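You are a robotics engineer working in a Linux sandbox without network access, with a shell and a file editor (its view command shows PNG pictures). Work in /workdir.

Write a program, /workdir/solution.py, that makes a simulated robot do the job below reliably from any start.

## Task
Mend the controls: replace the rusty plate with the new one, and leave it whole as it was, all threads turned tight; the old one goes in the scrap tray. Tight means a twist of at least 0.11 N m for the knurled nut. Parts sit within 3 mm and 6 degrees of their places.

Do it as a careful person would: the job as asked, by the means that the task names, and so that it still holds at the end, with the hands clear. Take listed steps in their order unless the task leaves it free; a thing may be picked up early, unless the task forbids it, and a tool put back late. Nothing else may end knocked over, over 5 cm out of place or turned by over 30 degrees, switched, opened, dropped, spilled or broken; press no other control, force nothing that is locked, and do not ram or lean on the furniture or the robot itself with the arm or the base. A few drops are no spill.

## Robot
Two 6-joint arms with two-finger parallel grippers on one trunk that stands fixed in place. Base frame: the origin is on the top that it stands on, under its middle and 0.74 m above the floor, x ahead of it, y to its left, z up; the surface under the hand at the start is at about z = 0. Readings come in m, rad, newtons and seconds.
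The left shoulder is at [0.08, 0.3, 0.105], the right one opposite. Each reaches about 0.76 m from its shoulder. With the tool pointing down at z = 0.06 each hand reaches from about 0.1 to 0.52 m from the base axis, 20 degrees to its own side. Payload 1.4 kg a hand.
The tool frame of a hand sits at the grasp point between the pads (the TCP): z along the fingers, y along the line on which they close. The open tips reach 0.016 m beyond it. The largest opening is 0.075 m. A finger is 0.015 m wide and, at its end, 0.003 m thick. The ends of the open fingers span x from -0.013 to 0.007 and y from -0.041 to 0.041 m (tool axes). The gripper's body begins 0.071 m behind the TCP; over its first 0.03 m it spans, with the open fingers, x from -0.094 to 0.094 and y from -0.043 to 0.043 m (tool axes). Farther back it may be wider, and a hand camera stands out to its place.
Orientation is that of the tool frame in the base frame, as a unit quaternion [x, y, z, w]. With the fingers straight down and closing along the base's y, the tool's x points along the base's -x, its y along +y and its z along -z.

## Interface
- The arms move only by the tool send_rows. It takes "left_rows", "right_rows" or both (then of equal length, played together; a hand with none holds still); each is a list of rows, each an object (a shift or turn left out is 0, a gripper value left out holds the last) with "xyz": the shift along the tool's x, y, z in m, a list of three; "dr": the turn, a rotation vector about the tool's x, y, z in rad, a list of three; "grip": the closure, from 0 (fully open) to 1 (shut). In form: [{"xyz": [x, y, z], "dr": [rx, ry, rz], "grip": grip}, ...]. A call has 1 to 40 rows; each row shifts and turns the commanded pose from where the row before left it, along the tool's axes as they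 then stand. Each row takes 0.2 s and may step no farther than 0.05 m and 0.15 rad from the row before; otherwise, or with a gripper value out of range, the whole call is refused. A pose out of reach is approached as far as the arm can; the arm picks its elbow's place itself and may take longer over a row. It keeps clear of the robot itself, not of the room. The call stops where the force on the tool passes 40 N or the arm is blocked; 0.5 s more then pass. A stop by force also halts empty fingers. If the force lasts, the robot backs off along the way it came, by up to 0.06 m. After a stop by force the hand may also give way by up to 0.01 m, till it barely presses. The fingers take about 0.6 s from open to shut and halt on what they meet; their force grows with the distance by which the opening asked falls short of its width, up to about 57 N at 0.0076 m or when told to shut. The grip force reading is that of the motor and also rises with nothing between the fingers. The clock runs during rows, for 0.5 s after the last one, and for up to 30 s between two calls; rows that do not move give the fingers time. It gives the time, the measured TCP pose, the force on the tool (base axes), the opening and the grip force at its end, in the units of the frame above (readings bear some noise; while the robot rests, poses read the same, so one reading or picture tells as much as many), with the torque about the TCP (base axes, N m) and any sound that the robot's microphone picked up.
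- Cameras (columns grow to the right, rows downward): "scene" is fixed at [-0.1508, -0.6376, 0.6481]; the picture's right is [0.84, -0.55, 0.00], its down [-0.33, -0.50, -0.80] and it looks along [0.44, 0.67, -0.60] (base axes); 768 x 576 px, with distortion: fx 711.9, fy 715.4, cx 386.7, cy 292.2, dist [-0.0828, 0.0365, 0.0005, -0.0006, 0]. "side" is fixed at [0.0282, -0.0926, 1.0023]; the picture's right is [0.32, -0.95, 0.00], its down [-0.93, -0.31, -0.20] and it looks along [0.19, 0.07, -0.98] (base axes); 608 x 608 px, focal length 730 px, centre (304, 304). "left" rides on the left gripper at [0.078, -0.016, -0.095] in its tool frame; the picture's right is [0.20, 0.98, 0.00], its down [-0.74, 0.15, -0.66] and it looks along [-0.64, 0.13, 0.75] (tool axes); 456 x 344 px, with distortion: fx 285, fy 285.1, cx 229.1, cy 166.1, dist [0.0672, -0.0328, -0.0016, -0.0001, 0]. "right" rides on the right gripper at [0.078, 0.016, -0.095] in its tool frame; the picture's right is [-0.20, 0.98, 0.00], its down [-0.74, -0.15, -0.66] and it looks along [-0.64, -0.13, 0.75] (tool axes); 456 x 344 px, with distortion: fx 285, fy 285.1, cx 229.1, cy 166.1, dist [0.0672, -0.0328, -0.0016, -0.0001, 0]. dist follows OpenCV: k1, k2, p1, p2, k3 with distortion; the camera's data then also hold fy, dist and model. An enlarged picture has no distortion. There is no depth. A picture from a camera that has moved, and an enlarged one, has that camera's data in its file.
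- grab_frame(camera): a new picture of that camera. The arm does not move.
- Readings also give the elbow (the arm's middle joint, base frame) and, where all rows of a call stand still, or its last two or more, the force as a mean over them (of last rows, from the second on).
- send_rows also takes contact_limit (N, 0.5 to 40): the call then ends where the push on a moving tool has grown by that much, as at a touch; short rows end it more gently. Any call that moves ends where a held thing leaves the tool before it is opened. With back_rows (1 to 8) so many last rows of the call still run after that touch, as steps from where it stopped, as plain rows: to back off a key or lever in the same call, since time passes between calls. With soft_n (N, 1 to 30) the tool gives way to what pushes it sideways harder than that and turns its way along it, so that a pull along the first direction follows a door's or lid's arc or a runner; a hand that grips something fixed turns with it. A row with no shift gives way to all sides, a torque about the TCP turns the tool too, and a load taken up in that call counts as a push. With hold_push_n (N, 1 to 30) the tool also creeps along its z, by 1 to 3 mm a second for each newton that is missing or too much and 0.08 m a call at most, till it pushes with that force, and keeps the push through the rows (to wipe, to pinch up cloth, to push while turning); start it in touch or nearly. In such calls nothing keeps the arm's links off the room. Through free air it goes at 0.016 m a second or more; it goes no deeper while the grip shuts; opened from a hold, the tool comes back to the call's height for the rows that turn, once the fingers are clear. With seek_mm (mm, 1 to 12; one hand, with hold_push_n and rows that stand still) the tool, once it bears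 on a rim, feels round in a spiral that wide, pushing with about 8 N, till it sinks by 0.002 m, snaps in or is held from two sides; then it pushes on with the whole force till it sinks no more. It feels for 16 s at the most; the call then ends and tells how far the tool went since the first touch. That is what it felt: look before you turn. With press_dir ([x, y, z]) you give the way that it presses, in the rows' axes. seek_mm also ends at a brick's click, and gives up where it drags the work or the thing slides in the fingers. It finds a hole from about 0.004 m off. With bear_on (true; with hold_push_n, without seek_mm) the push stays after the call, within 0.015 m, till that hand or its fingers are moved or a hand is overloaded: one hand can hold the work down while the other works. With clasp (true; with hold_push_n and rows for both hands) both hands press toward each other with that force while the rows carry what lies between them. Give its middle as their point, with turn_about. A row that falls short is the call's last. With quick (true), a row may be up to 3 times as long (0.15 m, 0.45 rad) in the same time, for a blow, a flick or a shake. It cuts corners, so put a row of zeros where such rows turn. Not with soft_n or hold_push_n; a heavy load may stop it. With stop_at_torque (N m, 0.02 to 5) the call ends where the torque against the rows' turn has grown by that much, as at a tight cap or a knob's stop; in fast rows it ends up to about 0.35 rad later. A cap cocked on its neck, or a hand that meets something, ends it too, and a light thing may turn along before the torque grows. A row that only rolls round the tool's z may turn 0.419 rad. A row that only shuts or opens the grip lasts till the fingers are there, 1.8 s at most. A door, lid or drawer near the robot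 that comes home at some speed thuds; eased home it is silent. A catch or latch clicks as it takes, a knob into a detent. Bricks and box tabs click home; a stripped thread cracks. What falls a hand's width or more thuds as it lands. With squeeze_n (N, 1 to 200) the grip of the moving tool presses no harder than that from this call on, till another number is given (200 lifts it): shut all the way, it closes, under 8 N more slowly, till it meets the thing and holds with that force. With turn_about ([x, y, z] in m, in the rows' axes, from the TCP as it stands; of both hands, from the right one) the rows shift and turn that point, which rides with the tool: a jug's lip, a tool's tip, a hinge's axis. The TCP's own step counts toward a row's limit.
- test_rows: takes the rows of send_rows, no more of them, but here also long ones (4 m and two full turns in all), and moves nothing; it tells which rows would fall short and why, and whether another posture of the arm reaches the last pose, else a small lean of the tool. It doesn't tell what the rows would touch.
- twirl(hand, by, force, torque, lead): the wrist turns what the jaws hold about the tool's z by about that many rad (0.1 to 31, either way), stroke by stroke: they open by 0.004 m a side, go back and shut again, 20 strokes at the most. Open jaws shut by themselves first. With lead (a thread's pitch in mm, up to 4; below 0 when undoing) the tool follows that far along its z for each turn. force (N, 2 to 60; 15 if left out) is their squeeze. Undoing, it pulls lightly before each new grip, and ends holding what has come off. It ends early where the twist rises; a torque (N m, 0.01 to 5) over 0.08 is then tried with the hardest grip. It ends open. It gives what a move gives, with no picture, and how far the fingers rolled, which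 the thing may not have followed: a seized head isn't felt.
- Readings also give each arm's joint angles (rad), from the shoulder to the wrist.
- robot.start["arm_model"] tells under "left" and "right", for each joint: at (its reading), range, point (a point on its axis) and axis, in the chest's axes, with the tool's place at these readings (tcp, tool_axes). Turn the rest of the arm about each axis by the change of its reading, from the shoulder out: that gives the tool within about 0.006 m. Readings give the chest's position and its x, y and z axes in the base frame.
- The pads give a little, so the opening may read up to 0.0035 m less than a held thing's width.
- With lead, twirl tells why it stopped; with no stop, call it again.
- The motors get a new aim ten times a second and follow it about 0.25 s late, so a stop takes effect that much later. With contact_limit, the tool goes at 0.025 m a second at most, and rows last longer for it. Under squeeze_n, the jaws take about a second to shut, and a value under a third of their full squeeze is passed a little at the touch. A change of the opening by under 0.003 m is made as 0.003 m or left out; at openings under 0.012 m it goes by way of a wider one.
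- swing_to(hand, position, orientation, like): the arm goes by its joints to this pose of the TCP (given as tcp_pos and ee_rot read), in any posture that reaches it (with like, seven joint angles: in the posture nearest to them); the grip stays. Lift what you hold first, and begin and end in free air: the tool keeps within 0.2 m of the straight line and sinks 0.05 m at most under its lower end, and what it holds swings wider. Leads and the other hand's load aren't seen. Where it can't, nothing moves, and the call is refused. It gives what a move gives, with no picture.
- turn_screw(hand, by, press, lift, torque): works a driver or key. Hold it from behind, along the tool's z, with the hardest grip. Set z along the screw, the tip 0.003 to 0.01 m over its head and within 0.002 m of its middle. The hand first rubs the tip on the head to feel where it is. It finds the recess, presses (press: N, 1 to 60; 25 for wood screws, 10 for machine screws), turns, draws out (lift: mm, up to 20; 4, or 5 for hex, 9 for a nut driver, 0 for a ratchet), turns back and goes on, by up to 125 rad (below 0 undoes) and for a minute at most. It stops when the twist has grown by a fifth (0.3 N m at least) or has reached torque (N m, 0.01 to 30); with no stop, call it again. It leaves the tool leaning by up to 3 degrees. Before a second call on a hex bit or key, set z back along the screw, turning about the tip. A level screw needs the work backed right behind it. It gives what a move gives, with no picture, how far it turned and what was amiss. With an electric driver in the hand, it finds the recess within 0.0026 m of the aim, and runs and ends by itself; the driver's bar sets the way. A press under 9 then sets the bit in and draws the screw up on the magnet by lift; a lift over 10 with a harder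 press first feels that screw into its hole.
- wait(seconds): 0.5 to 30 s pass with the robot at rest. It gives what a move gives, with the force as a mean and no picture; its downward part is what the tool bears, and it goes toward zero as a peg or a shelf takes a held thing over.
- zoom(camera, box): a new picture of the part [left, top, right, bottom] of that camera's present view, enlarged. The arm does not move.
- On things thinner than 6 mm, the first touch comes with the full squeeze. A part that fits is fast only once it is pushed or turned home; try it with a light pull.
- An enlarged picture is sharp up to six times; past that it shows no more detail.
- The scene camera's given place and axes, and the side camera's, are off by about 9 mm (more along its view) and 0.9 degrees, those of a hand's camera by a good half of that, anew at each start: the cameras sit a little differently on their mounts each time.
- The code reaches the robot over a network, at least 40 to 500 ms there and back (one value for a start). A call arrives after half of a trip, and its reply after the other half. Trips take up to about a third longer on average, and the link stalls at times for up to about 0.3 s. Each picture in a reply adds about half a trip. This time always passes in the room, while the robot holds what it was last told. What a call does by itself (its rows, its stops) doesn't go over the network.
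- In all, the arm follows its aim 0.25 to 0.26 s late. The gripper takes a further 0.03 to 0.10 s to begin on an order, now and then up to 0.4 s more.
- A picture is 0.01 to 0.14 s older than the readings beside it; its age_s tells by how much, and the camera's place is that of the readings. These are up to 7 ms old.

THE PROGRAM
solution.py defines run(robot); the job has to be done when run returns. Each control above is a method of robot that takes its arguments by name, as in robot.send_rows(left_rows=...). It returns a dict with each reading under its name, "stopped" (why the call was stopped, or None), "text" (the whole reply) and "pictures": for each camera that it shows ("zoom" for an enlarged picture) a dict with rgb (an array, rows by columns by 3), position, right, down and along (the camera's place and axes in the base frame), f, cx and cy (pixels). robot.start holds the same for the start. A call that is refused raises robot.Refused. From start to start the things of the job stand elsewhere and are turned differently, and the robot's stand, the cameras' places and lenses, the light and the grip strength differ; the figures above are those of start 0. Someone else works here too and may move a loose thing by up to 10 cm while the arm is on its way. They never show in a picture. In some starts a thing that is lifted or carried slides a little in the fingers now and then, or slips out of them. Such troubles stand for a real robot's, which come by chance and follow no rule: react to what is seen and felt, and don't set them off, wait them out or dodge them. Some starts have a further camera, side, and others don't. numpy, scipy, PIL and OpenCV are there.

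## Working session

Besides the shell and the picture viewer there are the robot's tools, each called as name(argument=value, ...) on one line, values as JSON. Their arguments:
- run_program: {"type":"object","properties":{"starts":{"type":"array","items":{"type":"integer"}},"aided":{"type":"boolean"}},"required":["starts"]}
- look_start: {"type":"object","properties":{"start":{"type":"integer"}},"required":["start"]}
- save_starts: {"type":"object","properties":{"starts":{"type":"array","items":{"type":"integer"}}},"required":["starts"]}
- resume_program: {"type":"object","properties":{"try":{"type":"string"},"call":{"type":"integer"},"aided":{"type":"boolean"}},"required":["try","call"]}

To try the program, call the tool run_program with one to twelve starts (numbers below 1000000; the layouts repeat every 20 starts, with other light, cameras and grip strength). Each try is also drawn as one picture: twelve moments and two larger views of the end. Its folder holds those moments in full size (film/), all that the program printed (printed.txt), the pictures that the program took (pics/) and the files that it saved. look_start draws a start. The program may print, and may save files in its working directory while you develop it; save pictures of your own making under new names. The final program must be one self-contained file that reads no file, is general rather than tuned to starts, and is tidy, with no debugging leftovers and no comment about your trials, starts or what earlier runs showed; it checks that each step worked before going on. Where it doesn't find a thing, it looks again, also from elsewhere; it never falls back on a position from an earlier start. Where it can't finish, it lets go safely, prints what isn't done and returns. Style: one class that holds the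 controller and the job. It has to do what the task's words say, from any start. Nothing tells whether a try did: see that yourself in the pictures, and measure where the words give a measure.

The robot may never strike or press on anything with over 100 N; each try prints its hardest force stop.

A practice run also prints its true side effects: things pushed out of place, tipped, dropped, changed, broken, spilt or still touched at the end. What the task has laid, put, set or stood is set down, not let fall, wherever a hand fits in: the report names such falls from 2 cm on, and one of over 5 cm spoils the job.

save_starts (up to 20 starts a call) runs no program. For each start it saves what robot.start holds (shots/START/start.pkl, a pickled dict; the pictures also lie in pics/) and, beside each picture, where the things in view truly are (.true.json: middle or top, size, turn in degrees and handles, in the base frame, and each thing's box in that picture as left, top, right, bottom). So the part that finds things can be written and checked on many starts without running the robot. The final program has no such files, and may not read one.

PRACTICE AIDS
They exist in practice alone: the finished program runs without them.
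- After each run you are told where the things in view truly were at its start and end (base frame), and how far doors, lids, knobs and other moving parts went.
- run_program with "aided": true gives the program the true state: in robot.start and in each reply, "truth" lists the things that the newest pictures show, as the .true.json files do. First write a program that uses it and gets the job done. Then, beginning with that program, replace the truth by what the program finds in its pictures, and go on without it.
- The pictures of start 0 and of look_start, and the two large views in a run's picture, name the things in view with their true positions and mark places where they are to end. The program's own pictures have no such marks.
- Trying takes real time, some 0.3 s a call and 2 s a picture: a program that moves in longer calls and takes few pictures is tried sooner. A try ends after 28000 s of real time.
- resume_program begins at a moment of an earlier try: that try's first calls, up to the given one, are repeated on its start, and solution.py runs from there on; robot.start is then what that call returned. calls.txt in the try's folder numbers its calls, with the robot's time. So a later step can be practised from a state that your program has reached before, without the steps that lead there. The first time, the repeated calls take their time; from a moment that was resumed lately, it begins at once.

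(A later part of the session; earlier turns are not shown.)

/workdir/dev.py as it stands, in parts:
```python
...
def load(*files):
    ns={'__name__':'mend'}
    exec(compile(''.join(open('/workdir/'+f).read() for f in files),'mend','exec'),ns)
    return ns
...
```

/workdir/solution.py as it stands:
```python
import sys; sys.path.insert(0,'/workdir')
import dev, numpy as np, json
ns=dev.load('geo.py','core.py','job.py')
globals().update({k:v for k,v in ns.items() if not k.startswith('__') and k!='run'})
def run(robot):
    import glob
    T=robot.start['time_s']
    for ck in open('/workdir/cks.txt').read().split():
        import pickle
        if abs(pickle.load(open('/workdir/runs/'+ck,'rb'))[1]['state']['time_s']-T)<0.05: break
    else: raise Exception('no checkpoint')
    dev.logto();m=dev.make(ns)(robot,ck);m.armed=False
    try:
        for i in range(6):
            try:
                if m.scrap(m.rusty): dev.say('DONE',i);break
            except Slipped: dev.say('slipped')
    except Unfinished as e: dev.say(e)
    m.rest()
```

```bash
cd /workdir && cp devwrap_plates.py solution.py; python3 - <<'E'
import json,glob
for s in range(20):
    t=json.load(open(f'shots/{s}/pics/000_scene.true.json'))['things']
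    j=[x['centre'] for x in t if x['name']=='control jig']
    print(s,j[0][:2] if j else None,end=' | ')
E
```

```text
0 [0.232, -0.02] | 1 [0.232, 0.08] | 2 [0.282, 0.08] | 3 [0.282, 0.13] | 4 [0.232, -0.02] | 5 [0.282, 0.03] | 6 [0.232, 0.08] | 7 [0.282, -0.07] | 8 [0.282, 0.13] | 9 [0.282, 0.03] | 10 [0.232, 0.13] | 11 [0.282, 0.03] | 12 [0.232, -0.02] | 13 [0.282, 0.08] | 14 [0.282, 0.03] | 15 [0.232, 0.03] | 16 [0.282, 0.03] | 17 [0.282, 0.08] | 18 [0.282, 0.03] | 19 None | 
```

run_program(starts=[0,1,4,5,6,7,9,11,12,14,16,18], aided=true)

```text
start 0: the program ran to its end; ended at 1452 s after 826 calls; force stops 0; side effects: cp scrap was pushed out of place; picture: runs/039_start0/film.png
truly, at the start (base frame, m): new plate middle [0.272, 0.197, 0.02], turned -127.0 degrees; knurled nut middle [0.232, 0.028, 0.047], turned -90.0 degrees; dome knob middle [0.232, 0.028, 0.062], turned -90.0 degrees; knurled nut middle [0.232, -0.02, 0.047], turned -90.0 degrees; dome knob middle [0.232, -0.02, 0.062], turned -90.0 degrees; knurled nut middle [0.232, -0.068, 0.047], turned -90.0 degrees; dome knob middle [0.232, -0.068, 0.062], turned -90.0 degrees; rusty plate middle [0.232, -0.02, 0.043], turned -90.0 degrees; scrap tray top [0.274, -0.266, 0.004], turned -75.0 degrees; scrap tray middle [0.274, -0.266, 0.014], turned -75.0 degrees; control parts board middle [0.233, 0.225, 0.01], turned -127.0 degrees; control leaflet middle [0.535, -0.07, 0.133], turned -85.0 degrees; yellow patch lead middle [0.353, -0.566, 0.003]; control jig middle [0.232, -0.02, 0.032], turned -90.0 degrees
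truly, at the end (base frame, m): new plate middle [0.272, 0.197, 0.02], turned -127.0 degrees; knurled nut middle [0.154, 0.028, 0.003], turned 37.0 degrees; dome knob middle [0.31, 0.03, 0.009], turned -78.0 degrees; knurled nut middle [0.153, -0.021, 0.003], turned 40.0 degrees; dome knob middle [0.302, -0.002, 0.009], turned -110.0 degrees; knurled nut middle [0.153, -0.068, 0.003], turned 40.0 degrees; dome knob middle [0.347, -0.101, 0.009], turned -61.0 degrees; rusty plate middle [0.328, -0.263, 0.005], turned -73.0 degrees; scrap tray top [0.326, -0.263, 0.004], turned -75.0 degrees; scrap tray middle [0.326, -0.263, 0.014], turned -75.0 degrees; control parts board middle [0.233, 0.225, 0.01], turned -127.0 degrees; carton middle [0.197, 0.61, 0.009], turned 0.0 degrees; blue patch lead middle [0.271, -0.566, 0.003]; red patch lead middle [0.189, -0.567, 0.003]; yellow patch lead middle [0.353, -0.566, 0.003]; carton middle [0.067, 0.61, 0.011], turned 0.0 degrees
truly, parts that move: shipping box right back ear turns from 90 (shut) to 0 (open) degrees: 0 at the start, 0 to 0 on the way, 0 at the end; shipping box right lid wing turns from 90 (shut) to 0 (open) degrees: 0 at the start, 0 to 0 on the way, 0 at the end; shipping box right side turns from 90 (shut) to 0 (open) degrees: 0 at the start, 0 to 0 on the way, 0 at the end
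DONE 6 1446.2

start 1: the program ran to its end; ended at 1651 s after 1029 calls; force stops 1, the hardest at 40 N; side effects: none; picture: runs/039_start1/film.png
truly, at the start (base frame, m): new plate middle [0.286, 0.306, 0.02], turned -99.0 degrees; dome knob middle [0.232, 0.128, 0.062], turned -90.0 degrees; knurled nut middle [0.232, 0.08, 0.047], turned -90.0 degrees; dome knob middle [0.232, 0.08, 0.062], turned -90.0 degrees; knurled nut middle [0.232, 0.032, 0.047], turned -90.0 degrees; dome knob middle [0.232, 0.032, 0.062], turned -90.0 degrees; rusty plate middle [0.232, 0.08, 0.043], turned -90.0 degrees; scrap tray top [0.209, -0.197, 0.004], turned -64.0 degrees; control parts board middle [0.239, 0.313, 0.01], turned -99.0 degrees; yellow patch lead middle [0.353, -0.466, 0.003]; blue patch lead middle [0.271, -0.466, 0.003]; scrap tray middle [0.209, -0.197, 0.014], turned -64.0 degrees; control jig middle [0.232, 0.08, 0.032], turned -90.0 degrees; yellow plug middle [0.373, -0.55, 0.006], turned 65.0 degrees; control leaflet middle [0.491, 0.083, 0.133], turned -82.0 degrees; yellow plug middle [0.333, -0.55, 0.006], turned 96.0 degrees
truly, at the end (base frame, m): new plate middle [0.286, 0.306, 0.02], turned -99.0 degrees; knurled nut middle [0.155, 0.127, 0.003], turned 12.0 degrees; dome knob middle [0.313, 0.129, 0.009], turned -124.0 degrees; knurled nut middle [0.154, 0.08, 0.003], turned -10.0 degrees; dome knob middle [0.311, 0.081, 0.009], turned -124.0 degrees; knurled nut middle [0.156, 0.031, 0.003], turned 7.0 degrees; dome knob middle [0.311, 0.032, 0.009], turned -102.0 degrees; rusty plate middle [0.233, -0.192, 0.005], turned -57.0 degrees; scrap tray top [0.236, -0.191, 0.004], turned -56.0 degrees; control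 parts board middle [0.239, 0.313, 0.01], turned -99.0 degrees; red patch lead middle [0.189, -0.467, 0.003]; blue patch lead middle [0.271, -0.466, 0.003]; yellow patch lead middle [0.353, -0.466, 0.003]; scrap tray middle [0.236, -0.191, 0.014], turned -56.0 degrees; red plug middle [0.209, -0.55, 0.006], turned 86.0 degrees; blue plug middle [0.251, -0.55, 0.006], turned 125.0 degrees
DONE 6 1647.3

start 4: the program ran to its end; ended at 898 s after 503 calls; force stops 0; side effects: cp rusty was dropped, not set down; picture: runs/039_start4/film.png
truly, at the start (base frame, m): new plate middle [0.263, 0.229, 0.02], turned -87.0 degrees; knurled nut middle [0.232, 0.028, 0.047], turned -90.0 degrees; dome knob middle [0.232, 0.028, 0.062], turned -90.0 degrees; knurled nut middle [0.232, -0.02, 0.047], turned -90.0 degrees; dome knob middle [0.232, -0.02, 0.062], turned -90.0 degrees; knurled nut middle [0.232, -0.068, 0.047], turned -90.0 degrees; dome knob middle [0.232, -0.068, 0.062], turned -90.0 degrees; rusty plate middle [0.232, -0.02, 0.043], turned -90.0 degrees; scrap tray top [0.244, -0.26, 0.004], turned -97.0 degrees; scrap tray middle [0.244, -0.26, 0.014], turned -97.0 degrees; control parts board middle [0.215, 0.226, 0.01], turned -87.0 degrees; control leaflet middle [0.486, 0.023, 0.133], turned -103.0 degrees; yellow patch lead middle [0.353, -0.566, 0.003]; blue patch lead middle [0.271, -0.566, 0.003]; control jig middle [0.232, -0.02, 0.032], turned -90.0 degrees; yellow plug middle [0.373, -0.65, 0.006], turned 65.0 degrees
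truly, at the end (base frame, m): new plate middle [0.263, 0.229, 0.02], turned -87.0 degrees; knurled nut middle [0.155, 0.024, 0.003], turned 12.0 degrees; dome knob middle [0.298, 0.067, 0.009], turned -65.0 degrees; knurled nut middle [0.158, -0.02, 0.003], turned 38.0 degrees; dome knob middle [0.354, -0.01, 0.009], turned -71.0 degrees; knurled nut middle [0.155, -0.068, 0.003], turned 21.0 degrees; dome knob middle [0.359, -0.041, 0.009], turned -82.0 degrees; rusty plate middle [0.328, -0.017, 0.001], turned -80.0 degrees; scrap tray top [0.244, -0.26, 0.004], turned -97.0 degrees; scrap tray middle [0.244, -0.26, 0.014], turned -97.0 degrees; control parts board middle [0.215, 0.226, 0.01], turned -87.0 degrees; blue patch lead middle [0.271, -0.566, 0.003]; red patch lead middle [0.189, -0.567, 0.003]; yellow patch lead middle [0.353, -0.566, 0.003]; carton middle [0.197, 0.61, 0.009], turned 0.0 degrees; blue plug middle [0.291, -0.65, 0.006], turned 87.0 degrees
truly, parts that move: shipping box right back ear turns from 90 (shut) to 0 (open) degrees: 0 at the start, 0 to 0 on the way, 0 at the end
FAILED 0 501 Unfinished('the step failed again and again')

start 5: the program ran to its end; ended at 1685 s after 946 calls; force stops 2, the hardest at 42 N; side effects: cp scrap was pushed out of place; picture: runs/039_start5/film.png
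truly, at the start (base frame, m): new plate middle [0.337, 0.251, 0.02], turned -108.0 degrees; knurled nut middle [0.282, 0.078, 0.047], turned -90.0 degrees; dome knob middle [0.282, 0.078, 0.062], turned -90.0 degrees; knurled nut middle [0.282, 0.03, 0.047], turned -90.0 degrees; dome knob middle [0.282, 0.03, 0.062], turned -90.0 degrees; knurled nut middle [0.282, -0.018, 0.047], turned -90.0 degrees; dome knob middle [0.282, -0.018, 0.062], turned -90.0 degrees; rusty plate middle [0.282, 0.03, 0.043], turned -90.0 degrees; scrap tray top [0.255, -0.243, 0.004], turned -75.0 degrees; control parts board middle [0.291, 0.265, 0.01], turned -108.0 degrees; scrap tray middle [0.255, -0.243, 0.014], turned -75.0 degrees; yellow patch lead middle [0.403, -0.516, 0.003]; blue patch lead middle [0.321, -0.516, 0.003]; red patch lead middle [0.239, -0.517, 0.003]; control jig middle [0.282, 0.03, 0.032], turned -90.0 degrees; control leaflet middle [0.565, 0.017, 0.133], turned -95.0 degrees
truly, at the end (base frame, m): new plate middle [0.337, 0.251, 0.02], turned -108.0 degrees; knurled nut middle [0.207, 0.075, 0.003], turned 11.0 degrees; dome knob middle [0.406, 0.084, 0.009], turned -137.0 degrees; knurled nut middle [0.206, 0.026, 0.003], turned 14.0 degrees; dome knob middle [0.411, 0.029, 0.009], turned -105.0 degrees; knurled nut middle [0.203, -0.019, 0.003], turned 35.0 degrees; dome knob middle [0.403, -0.013, 0.009], turned -76.0 degrees; rusty plate middle [0.285, 0.033, 0.049], turned 90.0 degrees; scrap tray top [0.4, -0.168, 0.004], turned -68.0 degrees; control parts board middle [0.291, 0.265, 0.01], turned -108.0 degrees; red patch lead middle [0.239, -0.517, 0.003]; blue patch lead middle [0.321, -0.516, 0.003]; red plug middle [0.219, -0.6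, 0.006], turned 90.0 degrees; red plug middle [0.259, -0.6, 0.006], turned 86.0 degrees; yellow patch lead middle [0.403, -0.516, 0.003]; blue plug middle [0.301, -0.6, 0.006], turned 125.0 degrees
truly, parts that move: shipping box right back ear turns from 90 (shut) to 0 (open) degrees: 0 at the start, 0 to 0 on the way, 0 at the end
FAILED 3 944 Unfinished('a rusty plate was not found')

start 6: the program ran to its end; ended at 1538 s after 1067 calls; force stops 0; side effects: none; picture: runs/039_start6/film.png
truly, at the start (base frame, m): new plate middle [0.249, 0.334, 0.02], turned -91.0 degrees; dome knob middle [0.232, 0.128, 0.062], turned -90.0 degrees; dome knob middle [0.232, 0.08, 0.062], turned -90.0 degrees; dome knob middle [0.232, 0.032, 0.062], turned -90.0 degrees; rusty plate middle [0.232, 0.08, 0.043], turned -90.0 degrees; scrap tray top [0.183, -0.208, 0.004], turned -95.0 degrees; control parts board middle [0.201, 0.335, 0.01], turned -91.0 degrees; yellow patch lead middle [0.353, -0.466, 0.003]; blue patch lead middle [0.271, -0.466, 0.003]; control jig middle [0.232, 0.08, 0.032], turned -90.0 degrees; scrap tray middle [0.183, -0.208, 0.014], turned -95.0 degrees; yellow plug middle [0.373, -0.55, 0.006], turned 65.0 degrees; yellow plug middle [0.333, -0.55, 0.006], turned 96.0 degrees; red patch lead middle [0.189, -0.467, 0.003]; blue plug middle [0.291, -0.55, 0.006], turned 87.0 degrees; blue plug middle [0.251, -0.55, 0.006], turned 125.0 degrees
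truly, at the end (base frame, m): new plate middle [0.249, 0.334, 0.02], turned -91.0 degrees; knurled nut middle [0.154, 0.13, 0.003], turned 15.0 degrees; dome knob middle [0.309, 0.127, 0.009], turned -126.0 degrees; knurled nut middle [0.155, 0.082, 0.003], turned 9.0 degrees; dome knob middle [0.31, 0.078, 0.009], turned -103.0 degrees; knurled nut middle [0.153, 0.033, 0.003], turned 9.0 degrees; dome knob middle [0.31, 0.031, 0.009], turned -103.0 degrees; rusty plate middle [0.205, -0.21, 0.005], turned -95.0 degrees; scrap tray top [0.204, -0.212, 0.004], turned -95.0 degrees; control parts board middle [0.201, 0.335, 0.01], turned -91.0 degrees; blue patch lead middle [0.271, -0.466, 0.003]; red patch lead middle [0.189, -0.467, 0.003]; yellow patch lead middle [0.353, -0.466, 0.003]; blue plug middle [0.251, -0.55, 0.006], turned 125.0 degrees; scrap tray middle [0.204, -0.212, 0.014], turned -95.0 degrees; blue plug middle [0.291, -0.55, 0.006], turned 87.0 degrees
DONE 6 1534.6

start 7: the program ran to its end; ended at 1217 s after 811 calls; force stops 0; side effects: none; picture: runs/039_start7/film.png
truly, at the start (base frame, m): new plate middle [0.306, 0.212, 0.02], turned -72.0 degrees; knurled nut middle [0.282, -0.022, 0.047], turned -90.0 degrees; dome knob middle [0.282, -0.022, 0.062], turned -90.0 degrees; knurled nut middle [0.282, -0.07, 0.047], turned -90.0 degrees; dome knob middle [0.282, -0.07, 0.062], turned -90.0 degrees; knurled nut middle [0.282, -0.118, 0.047], turned -90.0 degrees; dome knob middle [0.282, -0.118, 0.062], turned -90.0 degrees; rusty plate middle [0.282, -0.07, 0.043], turned -90.0 degrees; scrap tray top [0.281, -0.309, 0.004], turned -104.0 degrees; scrap tray middle [0.281, -0.309, 0.014], turned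 -104.0 degrees; control parts board middle [0.26, 0.197, 0.01], turned -72.0 degrees; control jig middle [0.282, -0.07, 0.032], turned -90.0 degrees; control leaflet middle [0.586, -0.031, 0.133], turned -103.0 degrees; yellow patch lead middle [0.403, -0.616, 0.003]; blue patch lead middle [0.321, -0.616, 0.003]; carton middle [0.117, 0.56, 0.011], turned 0.0 degrees
truly, at the end (base frame, m): new plate middle [0.306, 0.212, 0.02], turned -72.0 degrees; knurled nut middle [0.206, -0.021, 0.003], turned 38.0 degrees; dome knob middle [0.362, -0.019, 0.009], turned -76.0 degrees; knurled nut middle [0.205, -0.068, 0.003], turned 35.0 degrees; dome knob middle [0.36, -0.068, 0.009], turned -53.0 degrees; knurled nut middle [0.204, -0.116, 0.003], turned 36.0 degrees; dome knob middle [0.361, -0.117, 0.009], turned -53.0 degrees; rusty plate middle [0.324, -0.328, 0.005], turned -104.0 degrees; scrap tray top [0.323, -0.328, 0.004], turned -104.0 degrees; scrap tray middle [0.323, -0.328, 0.014], turned -104.0 degrees; control parts board middle [0.26, 0.197, 0.01], turned -72.0 degrees; carton middle [0.247, 0.56, 0.009], turned 0.0 degrees; carton middle [0.117, 0.56, 0.011], turned 0.0 degrees; red patch lead middle [0.239, -0.617, 0.003]; blue patch lead middle [0.321, -0.616, 0.003]; yellow patch lead middle [0.403, -0.616, 0.003]
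truly, parts that move: shipping box right back ear turns from 90 (shut) to 0 (open) degrees: 0 at the start, 0 to 0 on the way, 0 at the end; shipping box right side turns from 90 (shut) to 0 (open) degrees: 0 at the start, 0 to 0 on the way, 0 at the end; shipping box right front ear turns from 90 (shut) to 0 (open) degrees: -0 at the start, -0 to -0 on the way, -0 at the end
DONE 6 1213.1

start 9: the program ran to its end; ended at 1110 s after 586 calls; force stops 0; side effects: cp scrap was pushed out of place; picture: runs/039_start9/film.png
truly, at the start (base frame, m): new plate middle [0.335, 0.293, 0.02], turned -103.0 degrees; knurled nut middle [0.282, 0.078, 0.047], turned -90.0 degrees; dome knob middle [0.282, 0.078, 0.062], turned -90.0 degrees; knurled nut middle [0.282, 0.03, 0.047], turned -90.0 degrees; dome knob middle [0.282, 0.03, 0.062], turned -90.0 degrees; knurled nut middle [0.282, -0.018, 0.047], turned -90.0 degrees; dome knob middle [0.282, -0.018, 0.062], turned -90.0 degrees; rusty plate middle [0.282, 0.03, 0.043], turned -90.0 degrees; scrap tray top [0.253, -0.263, 0.004], turned -88.0 degrees; control parts board middle [0.288, 0.303, 0.01], turned -103.0 degrees; scrap tray middle [0.253, -0.263, 0.014], turned -88.0 degrees; yellow patch lead middle [0.403, -0.516, 0.003]; blue patch lead middle [0.321, -0.516, 0.003]; control leaflet middle [0.556, 0.062, 0.133], turned -97.0 degrees; red patch lead middle [0.239, -0.517, 0.003]; control jig middle [0.282, 0.03, 0.032], turned -90.0 degrees
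truly, at the end (base frame, m): new plate middle [0.335, 0.293, 0.02], turned -103.0 degrees; knurled nut middle [0.205, 0.078, 0.003], turned 8.0 degrees; dome knob middle [0.363, 0.076, 0.009], turned -126.0 degrees; knurled nut middle [0.204, 0.031, 0.003], turned 7.0 degrees; dome knob middle [0.362, 0.026, 0.009], turned -104.0 degrees; knurled nut middle [0.206, -0.015, 0.003], turned 27.0 degrees; dome knob middle [0.362, -0.021, 0.009], turned -77.0 degrees; rusty plate middle [0.36, -0.265, 0.005], turned -77.0 degrees; scrap tray top [0.387, -0.251, 0.004], turned -77.0 degrees; control parts board middle [0.288, 0.303, 0.01], turned -103.0 degrees; red patch lead middle [0.239, -0.517, 0.003]; blue patch lead middle [0.321, -0.516, 0.003]; scrap tray middle [0.387, -0.251, 0.014], turned -77.0 degrees; yellow patch lead middle [0.403, -0.516, 0.003]; red plug middle [0.259, -0.6, 0.006], turned 86.0 degrees; blue plug middle [0.301, -0.6, 0.006], turned 125.0 degrees
truly, parts that move: shipping box right back ear turns from 90 (shut) to 0 (open) degrees: 0 at the start, 0 to 0 on the way, 0 at the end
FAILED 1 584 Unfinished('the step failed again and again')

start 11: the program ran to its end; ended at 1435 s after 908 calls; force stops 0; side effects: none; picture: runs/039_start11/film.png
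truly, at the start (base frame, m): new plate middle [0.297, 0.24, 0.02], turned -91.0 degrees; knurled nut middle [0.282, 0.078, 0.047], turned -90.0 degrees; dome knob middle [0.282, 0.078, 0.062], turned -90.0 degrees; knurled nut middle [0.282, 0.03, 0.047], turned -90.0 degrees; dome knob middle [0.282, 0.03, 0.062], turned -90.0 degrees; knurled nut middle [0.282, -0.018, 0.047], turned -90.0 degrees; dome knob middle [0.282, -0.018, 0.062], turned -90.0 degrees; rusty plate middle [0.282, 0.03, 0.043], turned -90.0 degrees; scrap tray middle [0.325, -0.196, 0.014], turned -87.0 degrees; control parts board middle [0.249, 0.241, 0.01], turned -91.0 degrees; yellow patch lead middle [0.403, -0.516, 0.003]; control leaflet middle [0.532, 0.083, 0.133], turned -101.0 degrees; control jig middle [0.282, 0.03, 0.032], turned -90.0 degrees; carton middle [0.247, 0.66, 0.009], turned 0.0 degrees
truly, at the end (base frame, m): new plate middle [0.297, 0.24, 0.02], turned -91.0 degrees; knurled nut middle [0.204, 0.081, 0.003], turned 19.0 degrees; dome knob middle [0.362, 0.077, 0.009], turned -126.0 degrees; knurled nut middle [0.204, 0.03, 0.003], turned 11.0 degrees; dome knob middle [0.361, 0.031, 0.009], turned -104.0 degrees; knurled nut middle [0.205, -0.014, 0.003], turned 31.0 degrees; dome knob middle [0.362, -0.021, 0.009], turned -77.0 degrees; rusty plate middle [0.372, -0.196, 0.005], turned -81.0 degrees; scrap tray top [0.374, -0.197, 0.004], turned -81.0 degrees; control parts board middle [0.249, 0.241, 0.01], turned -91.0 degrees; red patch lead middle [0.239, -0.517, 0.003]; blue patch lead middle [0.321, -0.516, 0.003]; yellow patch lead middle [0.403, -0.516, 0.003]; scrap tray middle [0.374, -0.197, 0.014], turned -81.0 degrees; blue plug middle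 [0.301, -0.6, 0.006], turned 125.0 degrees; blue plug middle [0.341, -0.6, 0.006], turned 87.0 degrees
truly, parts that move: shipping box right back ear turns from 90 (shut) to 0 (open) degrees: 0 at the start, 0 to 0 on the way, 0 at the end; shipping box right side turns from 90 (shut) to 0 (open) degrees: 0 at the start, 0 to 0 on the way, 0 at the end
DONE 6 1430.4

start 12: the program ran to its end; ended at 1594 s after 918 calls; force stops 0; side effects: none; picture: runs/039_start12/film.png
truly, at the start (base frame, m): new plate middle [0.284, 0.22, 0.02], turned -102.0 degrees; knurled nut middle [0.232, 0.028, 0.047], turned -90.0 degrees; dome knob middle [0.232, 0.028, 0.062], turned -90.0 degrees; knurled nut middle [0.232, -0.02, 0.047], turned -90.0 degrees; dome knob middle [0.232, -0.02, 0.062], turned -90.0 degrees; dome knob middle [0.232, -0.068, 0.062], turned -90.0 degrees; rusty plate middle [0.232, -0.02, 0.043], turned -90.0 degrees; scrap tray top [0.276, -0.256, 0.004], turned -110.0 degrees; scrap tray middle [0.276, -0.256, 0.014], turned -110.0 degrees; control parts board middle [0.237, 0.23, 0.01], turned -102.0 degrees; control leaflet middle [0.523, -0.028, 0.133], turned -88.0 degrees; yellow patch lead middle [0.353, -0.566, 0.003]; blue patch lead middle [0.271, -0.566, 0.003]; control jig middle [0.232, -0.02, 0.032], turned -90.0 degrees; red patch lead middle [0.189, -0.567, 0.003]; carton middle [0.197, 0.61, 0.009], turned 0.0 degrees
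truly, at the end (base frame, m): new plate middle [0.284, 0.22, 0.02], turned -102.0 degrees; knurled nut middle [0.154, 0.028, 0.003], turned 10.0 degrees; dome knob middle [0.311, 0.028, 0.009], turned -98.0 degrees; knurled nut middle [0.156, -0.019, 0.003], turned 36.0 degrees; dome knob middle [0.367, -0.019, 0.009], turned -94.0 degrees; knurled nut middle [0.155, -0.067, 0.003], turned 36.0 degrees; dome knob middle [0.355, -0.067, 0.009], turned -109.0 degrees; rusty plate middle [0.303, -0.264, 0.005], turned -119.0 degrees; scrap tray top [0.302, -0.271, 0.004], turned -119.0 degrees; scrap tray middle [0.302, -0.271, 0.014], turned -119.0 degrees; control parts board middle [0.237, 0.23, 0.01], turned -102.0 degrees; blue patch lead middle [0.271, -0.566, 0.003]; red patch lead middle [0.189, -0.567, 0.003]; yellow patch lead middle [0.353, -0.566, 0.003]; carton middle [0.197, 0.61, 0.009], turned 0.0 degrees; blue plug middle [0.251, -0.65, 0.006], turned 125.0 degrees
truly, parts that move: shipping box right back ear turns from 90 (shut) to 0 (open) degrees: 0 at the start, 0 to 0 on the way, 0 at the end
DONE 6 1588.7

start 14: the program ran to its end; ended at 1131 s after 671 calls; force stops 0; side effects: none; picture: runs/039_start14/film.png
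truly, at the start (base frame, m): new plate middle [0.309, 0.278, 0.02], turned -93.0 degrees; knurled nut middle [0.282, 0.078, 0.047], turned -90.0 degrees; dome knob middle [0.282, 0.078, 0.062], turned -90.0 degrees; knurled nut middle [0.282, 0.03, 0.047], turned -90.0 degrees; dome knob middle [0.282, 0.03, 0.062], turned -90.0 degrees; knurled nut middle [0.282, -0.018, 0.047], turned -90.0 degrees; dome knob middle [0.282, -0.018, 0.062], turned -90.0 degrees; rusty plate middle [0.282, 0.03, 0.043], turned -90.0 degrees; scrap tray top [0.251, -0.226, 0.004], turned -86.0 degrees; control parts board middle [0.261, 0.28, 0.01], turned -93.0 degrees; scrap tray middle [0.251, -0.226, 0.014], turned -86.0 degrees; yellow patch lead middle [0.403, -0.516, 0.003]; blue patch lead middle [0.321, -0.516, 0.003]; red patch lead middle [0.239, -0.517, 0.003]; control leaflet middle [0.55, 0.034, 0.133], turned -77.0 degrees; control jig middle [0.282, 0.03, 0.032], turned -90.0 degrees
truly, at the end (base frame, m): 
truly, parts that move: shipping box right side turns from 90 (shut) to 0 (open) degrees: 0 at the start, 0 to 0 on the way, 0 at the end
FAILED 1 669 Unfinished('the step failed again and again')

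start 16: the program ran to its end; ended at 1164 s after 798 calls; force stops 1, the hardest at 40 N; side effects: none; picture: runs/039_start16/film.png
truly, at the start (base frame, m): new plate middle [0.321, 0.289, 0.02], turned -85.0 degrees; knurled nut middle [0.282, 0.078, 0.047], turned -90.0 degrees; dome knob middle [0.282, 0.078, 0.062], turned -90.0 degrees; knurled nut middle [0.282, 0.03, 0.047], turned -90.0 degrees; dome knob middle [0.282, 0.03, 0.062], turned -90.0 degrees; knurled nut middle [0.282, -0.018, 0.047], turned -90.0 degrees; dome knob middle [0.282, -0.018, 0.062], turned -90.0 degrees; rusty plate middle [0.282, 0.03, 0.043], turned -90.0 degrees; scrap tray top [0.24, -0.236, 0.004], turned -97.0 degrees; control parts board middle [0.273, 0.285, 0.01], turned -85.0 degrees; scrap tray middle [0.24, -0.236, 0.014], turned -97.0 degrees; yellow patch lead middle [0.403, -0.516, 0.003]; blue patch lead middle [0.321, -0.516, 0.003]; red patch lead middle [0.239, -0.517, 0.003]; control jig middle [0.282, 0.03, 0.032], turned -90.0 degrees; control leaflet middle [0.552, -0.025, 0.133], turned -93.0 degrees
truly, at the end (base frame, m): new plate middle [0.321, 0.289, 0.02], turned -85.0 degrees; knurled nut middle [0.205, 0.079, 0.003], turned 14.0 degrees; dome knob middle [0.362, 0.078, 0.009], turned -126.0 degrees; knurled nut middle [0.205, 0.028, 0.003], turned 15.0 degrees; dome knob middle [0.36, 0.028, 0.009], turned -104.0 degrees; knurled nut middle [0.184, -0.022, 0.003], turned 31.0 degrees; dome knob middle [0.362, -0.019, 0.009], turned -76.0 degrees; rusty plate middle [0.292, 0.03, 0.051], turned -90.0 degrees; scrap tray top [0.281, -0.249, 0.004], turned -98.0 degrees; control parts board middle [0.273,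 0.285, 0.01], turned -85.0 degrees; scrap tray middle [0.281, -0.249, 0.014], turned -98.0 degrees; red patch lead middle [0.239, -0.517, 0.003]; blue patch lead middle [0.321, -0.516, 0.003]; yellow patch lead middle [0.403, -0.516, 0.003]; red plug middle [0.259, -0.6, 0.006], turned 86.0 degrees; blue plug middle [0.301, -0.6, 0.006], turned 125.0 degrees
truly, parts that move: shipping box right side turns from 90 (shut) to 0 (open) degrees: 0 at the start, 0 to 0 on the way, 0 at the end; shipping box right back ear turns from 90 (shut) to 0 (open) degrees: 0 at the start, 0 to 0 on the way, 0 at the end
FAILED 4 796 Unfinished('a rusty plate was not found')

start 18: the program ran to its end; ended at 1217 s after 826 calls; force stops 0; side effects: none; picture: runs/039_start18/film.png
truly, at the start (base frame, m): new plate middle [0.29, 0.258, 0.02], turned -113.0 degrees; knurled nut middle [0.282, 0.078, 0.047], turned -90.0 degrees; dome knob middle [0.282, 0.078, 0.062], turned -90.0 degrees; knurled nut middle [0.282, 0.03, 0.047], turned -90.0 degrees; dome knob middle [0.282, 0.03, 0.062], turned -90.0 degrees; knurled nut middle [0.282, -0.018, 0.047], turned -90.0 degrees; dome knob middle [0.282, -0.018, 0.062], turned -90.0 degrees; rusty plate middle [0.282, 0.03, 0.043], turned -90.0 degrees; scrap tray top [0.3, -0.26, 0.004], turned -96.0 degrees; scrap tray middle [0.3, -0.26, 0.014], turned -96.0 degrees; control parts board middle [0.246, 0.276, 0.01], turned -113.0 degrees; yellow patch lead middle [0.403, -0.516, 0.003]; blue patch lead middle [0.321, -0.516, 0.003]; red patch lead middle [0.239, -0.517, 0.003]; control jig middle [0.282, 0.03, 0.032], turned -90.0 degrees; control leaflet middle [0.569, 0.024, 0.133], turned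 -97.0 degrees
truly, at the end (base frame, m): new plate middle [0.29, 0.258, 0.02], turned -113.0 degrees; knurled nut middle [0.206, 0.077, 0.003], turned -121.0 degrees; dome knob middle [0.358, 0.092, 0.009], turned -109.0 degrees; knurled nut middle [0.203, 0.03, 0.003], turned -58.0 degrees; dome knob middle [0.347, 0.073, 0.009], turned -40.0 degrees; knurled nut middle [0.204, -0.021, 0.003], turned 43.0 degrees; dome knob middle [0.406, -0.013, 0.009], turned -44.0 degrees; rusty plate middle [0.378, 0.008, 0.001], turned -87.0 degrees; scrap tray top [0.32, -0.265, 0.004], turned -97.0 degrees; control parts board middle [0.246, 0.276, 0.01], turned -113.0 degrees; scrap tray middle [0.32, -0.265, 0.014], turned -97.0 degrees; red patch lead middle [0.239, -0.517, 0.003]; blue patch lead middle [0.321, -0.516, 0.003]; red plug middle [0.219, -0.6, 0.006], turned 90.0 degrees; yellow patch lead middle [0.403, -0.516, 0.003]; red plug middle [0.259, -0.6, 0.006], turned 86.0 degrees
truly, parts that move: shipping box right side turns from 90 (shut) to 0 (open) degrees: 0 at the start, 0 to 0 on the way, 0 at the end; shipping box right back ear turns from 90 (shut) to 0 (open) degrees: 0 at the start, 0 to 0 on the way, 0 at the end
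FAILED 3 824 Unfinished('the step failed again and again')
```

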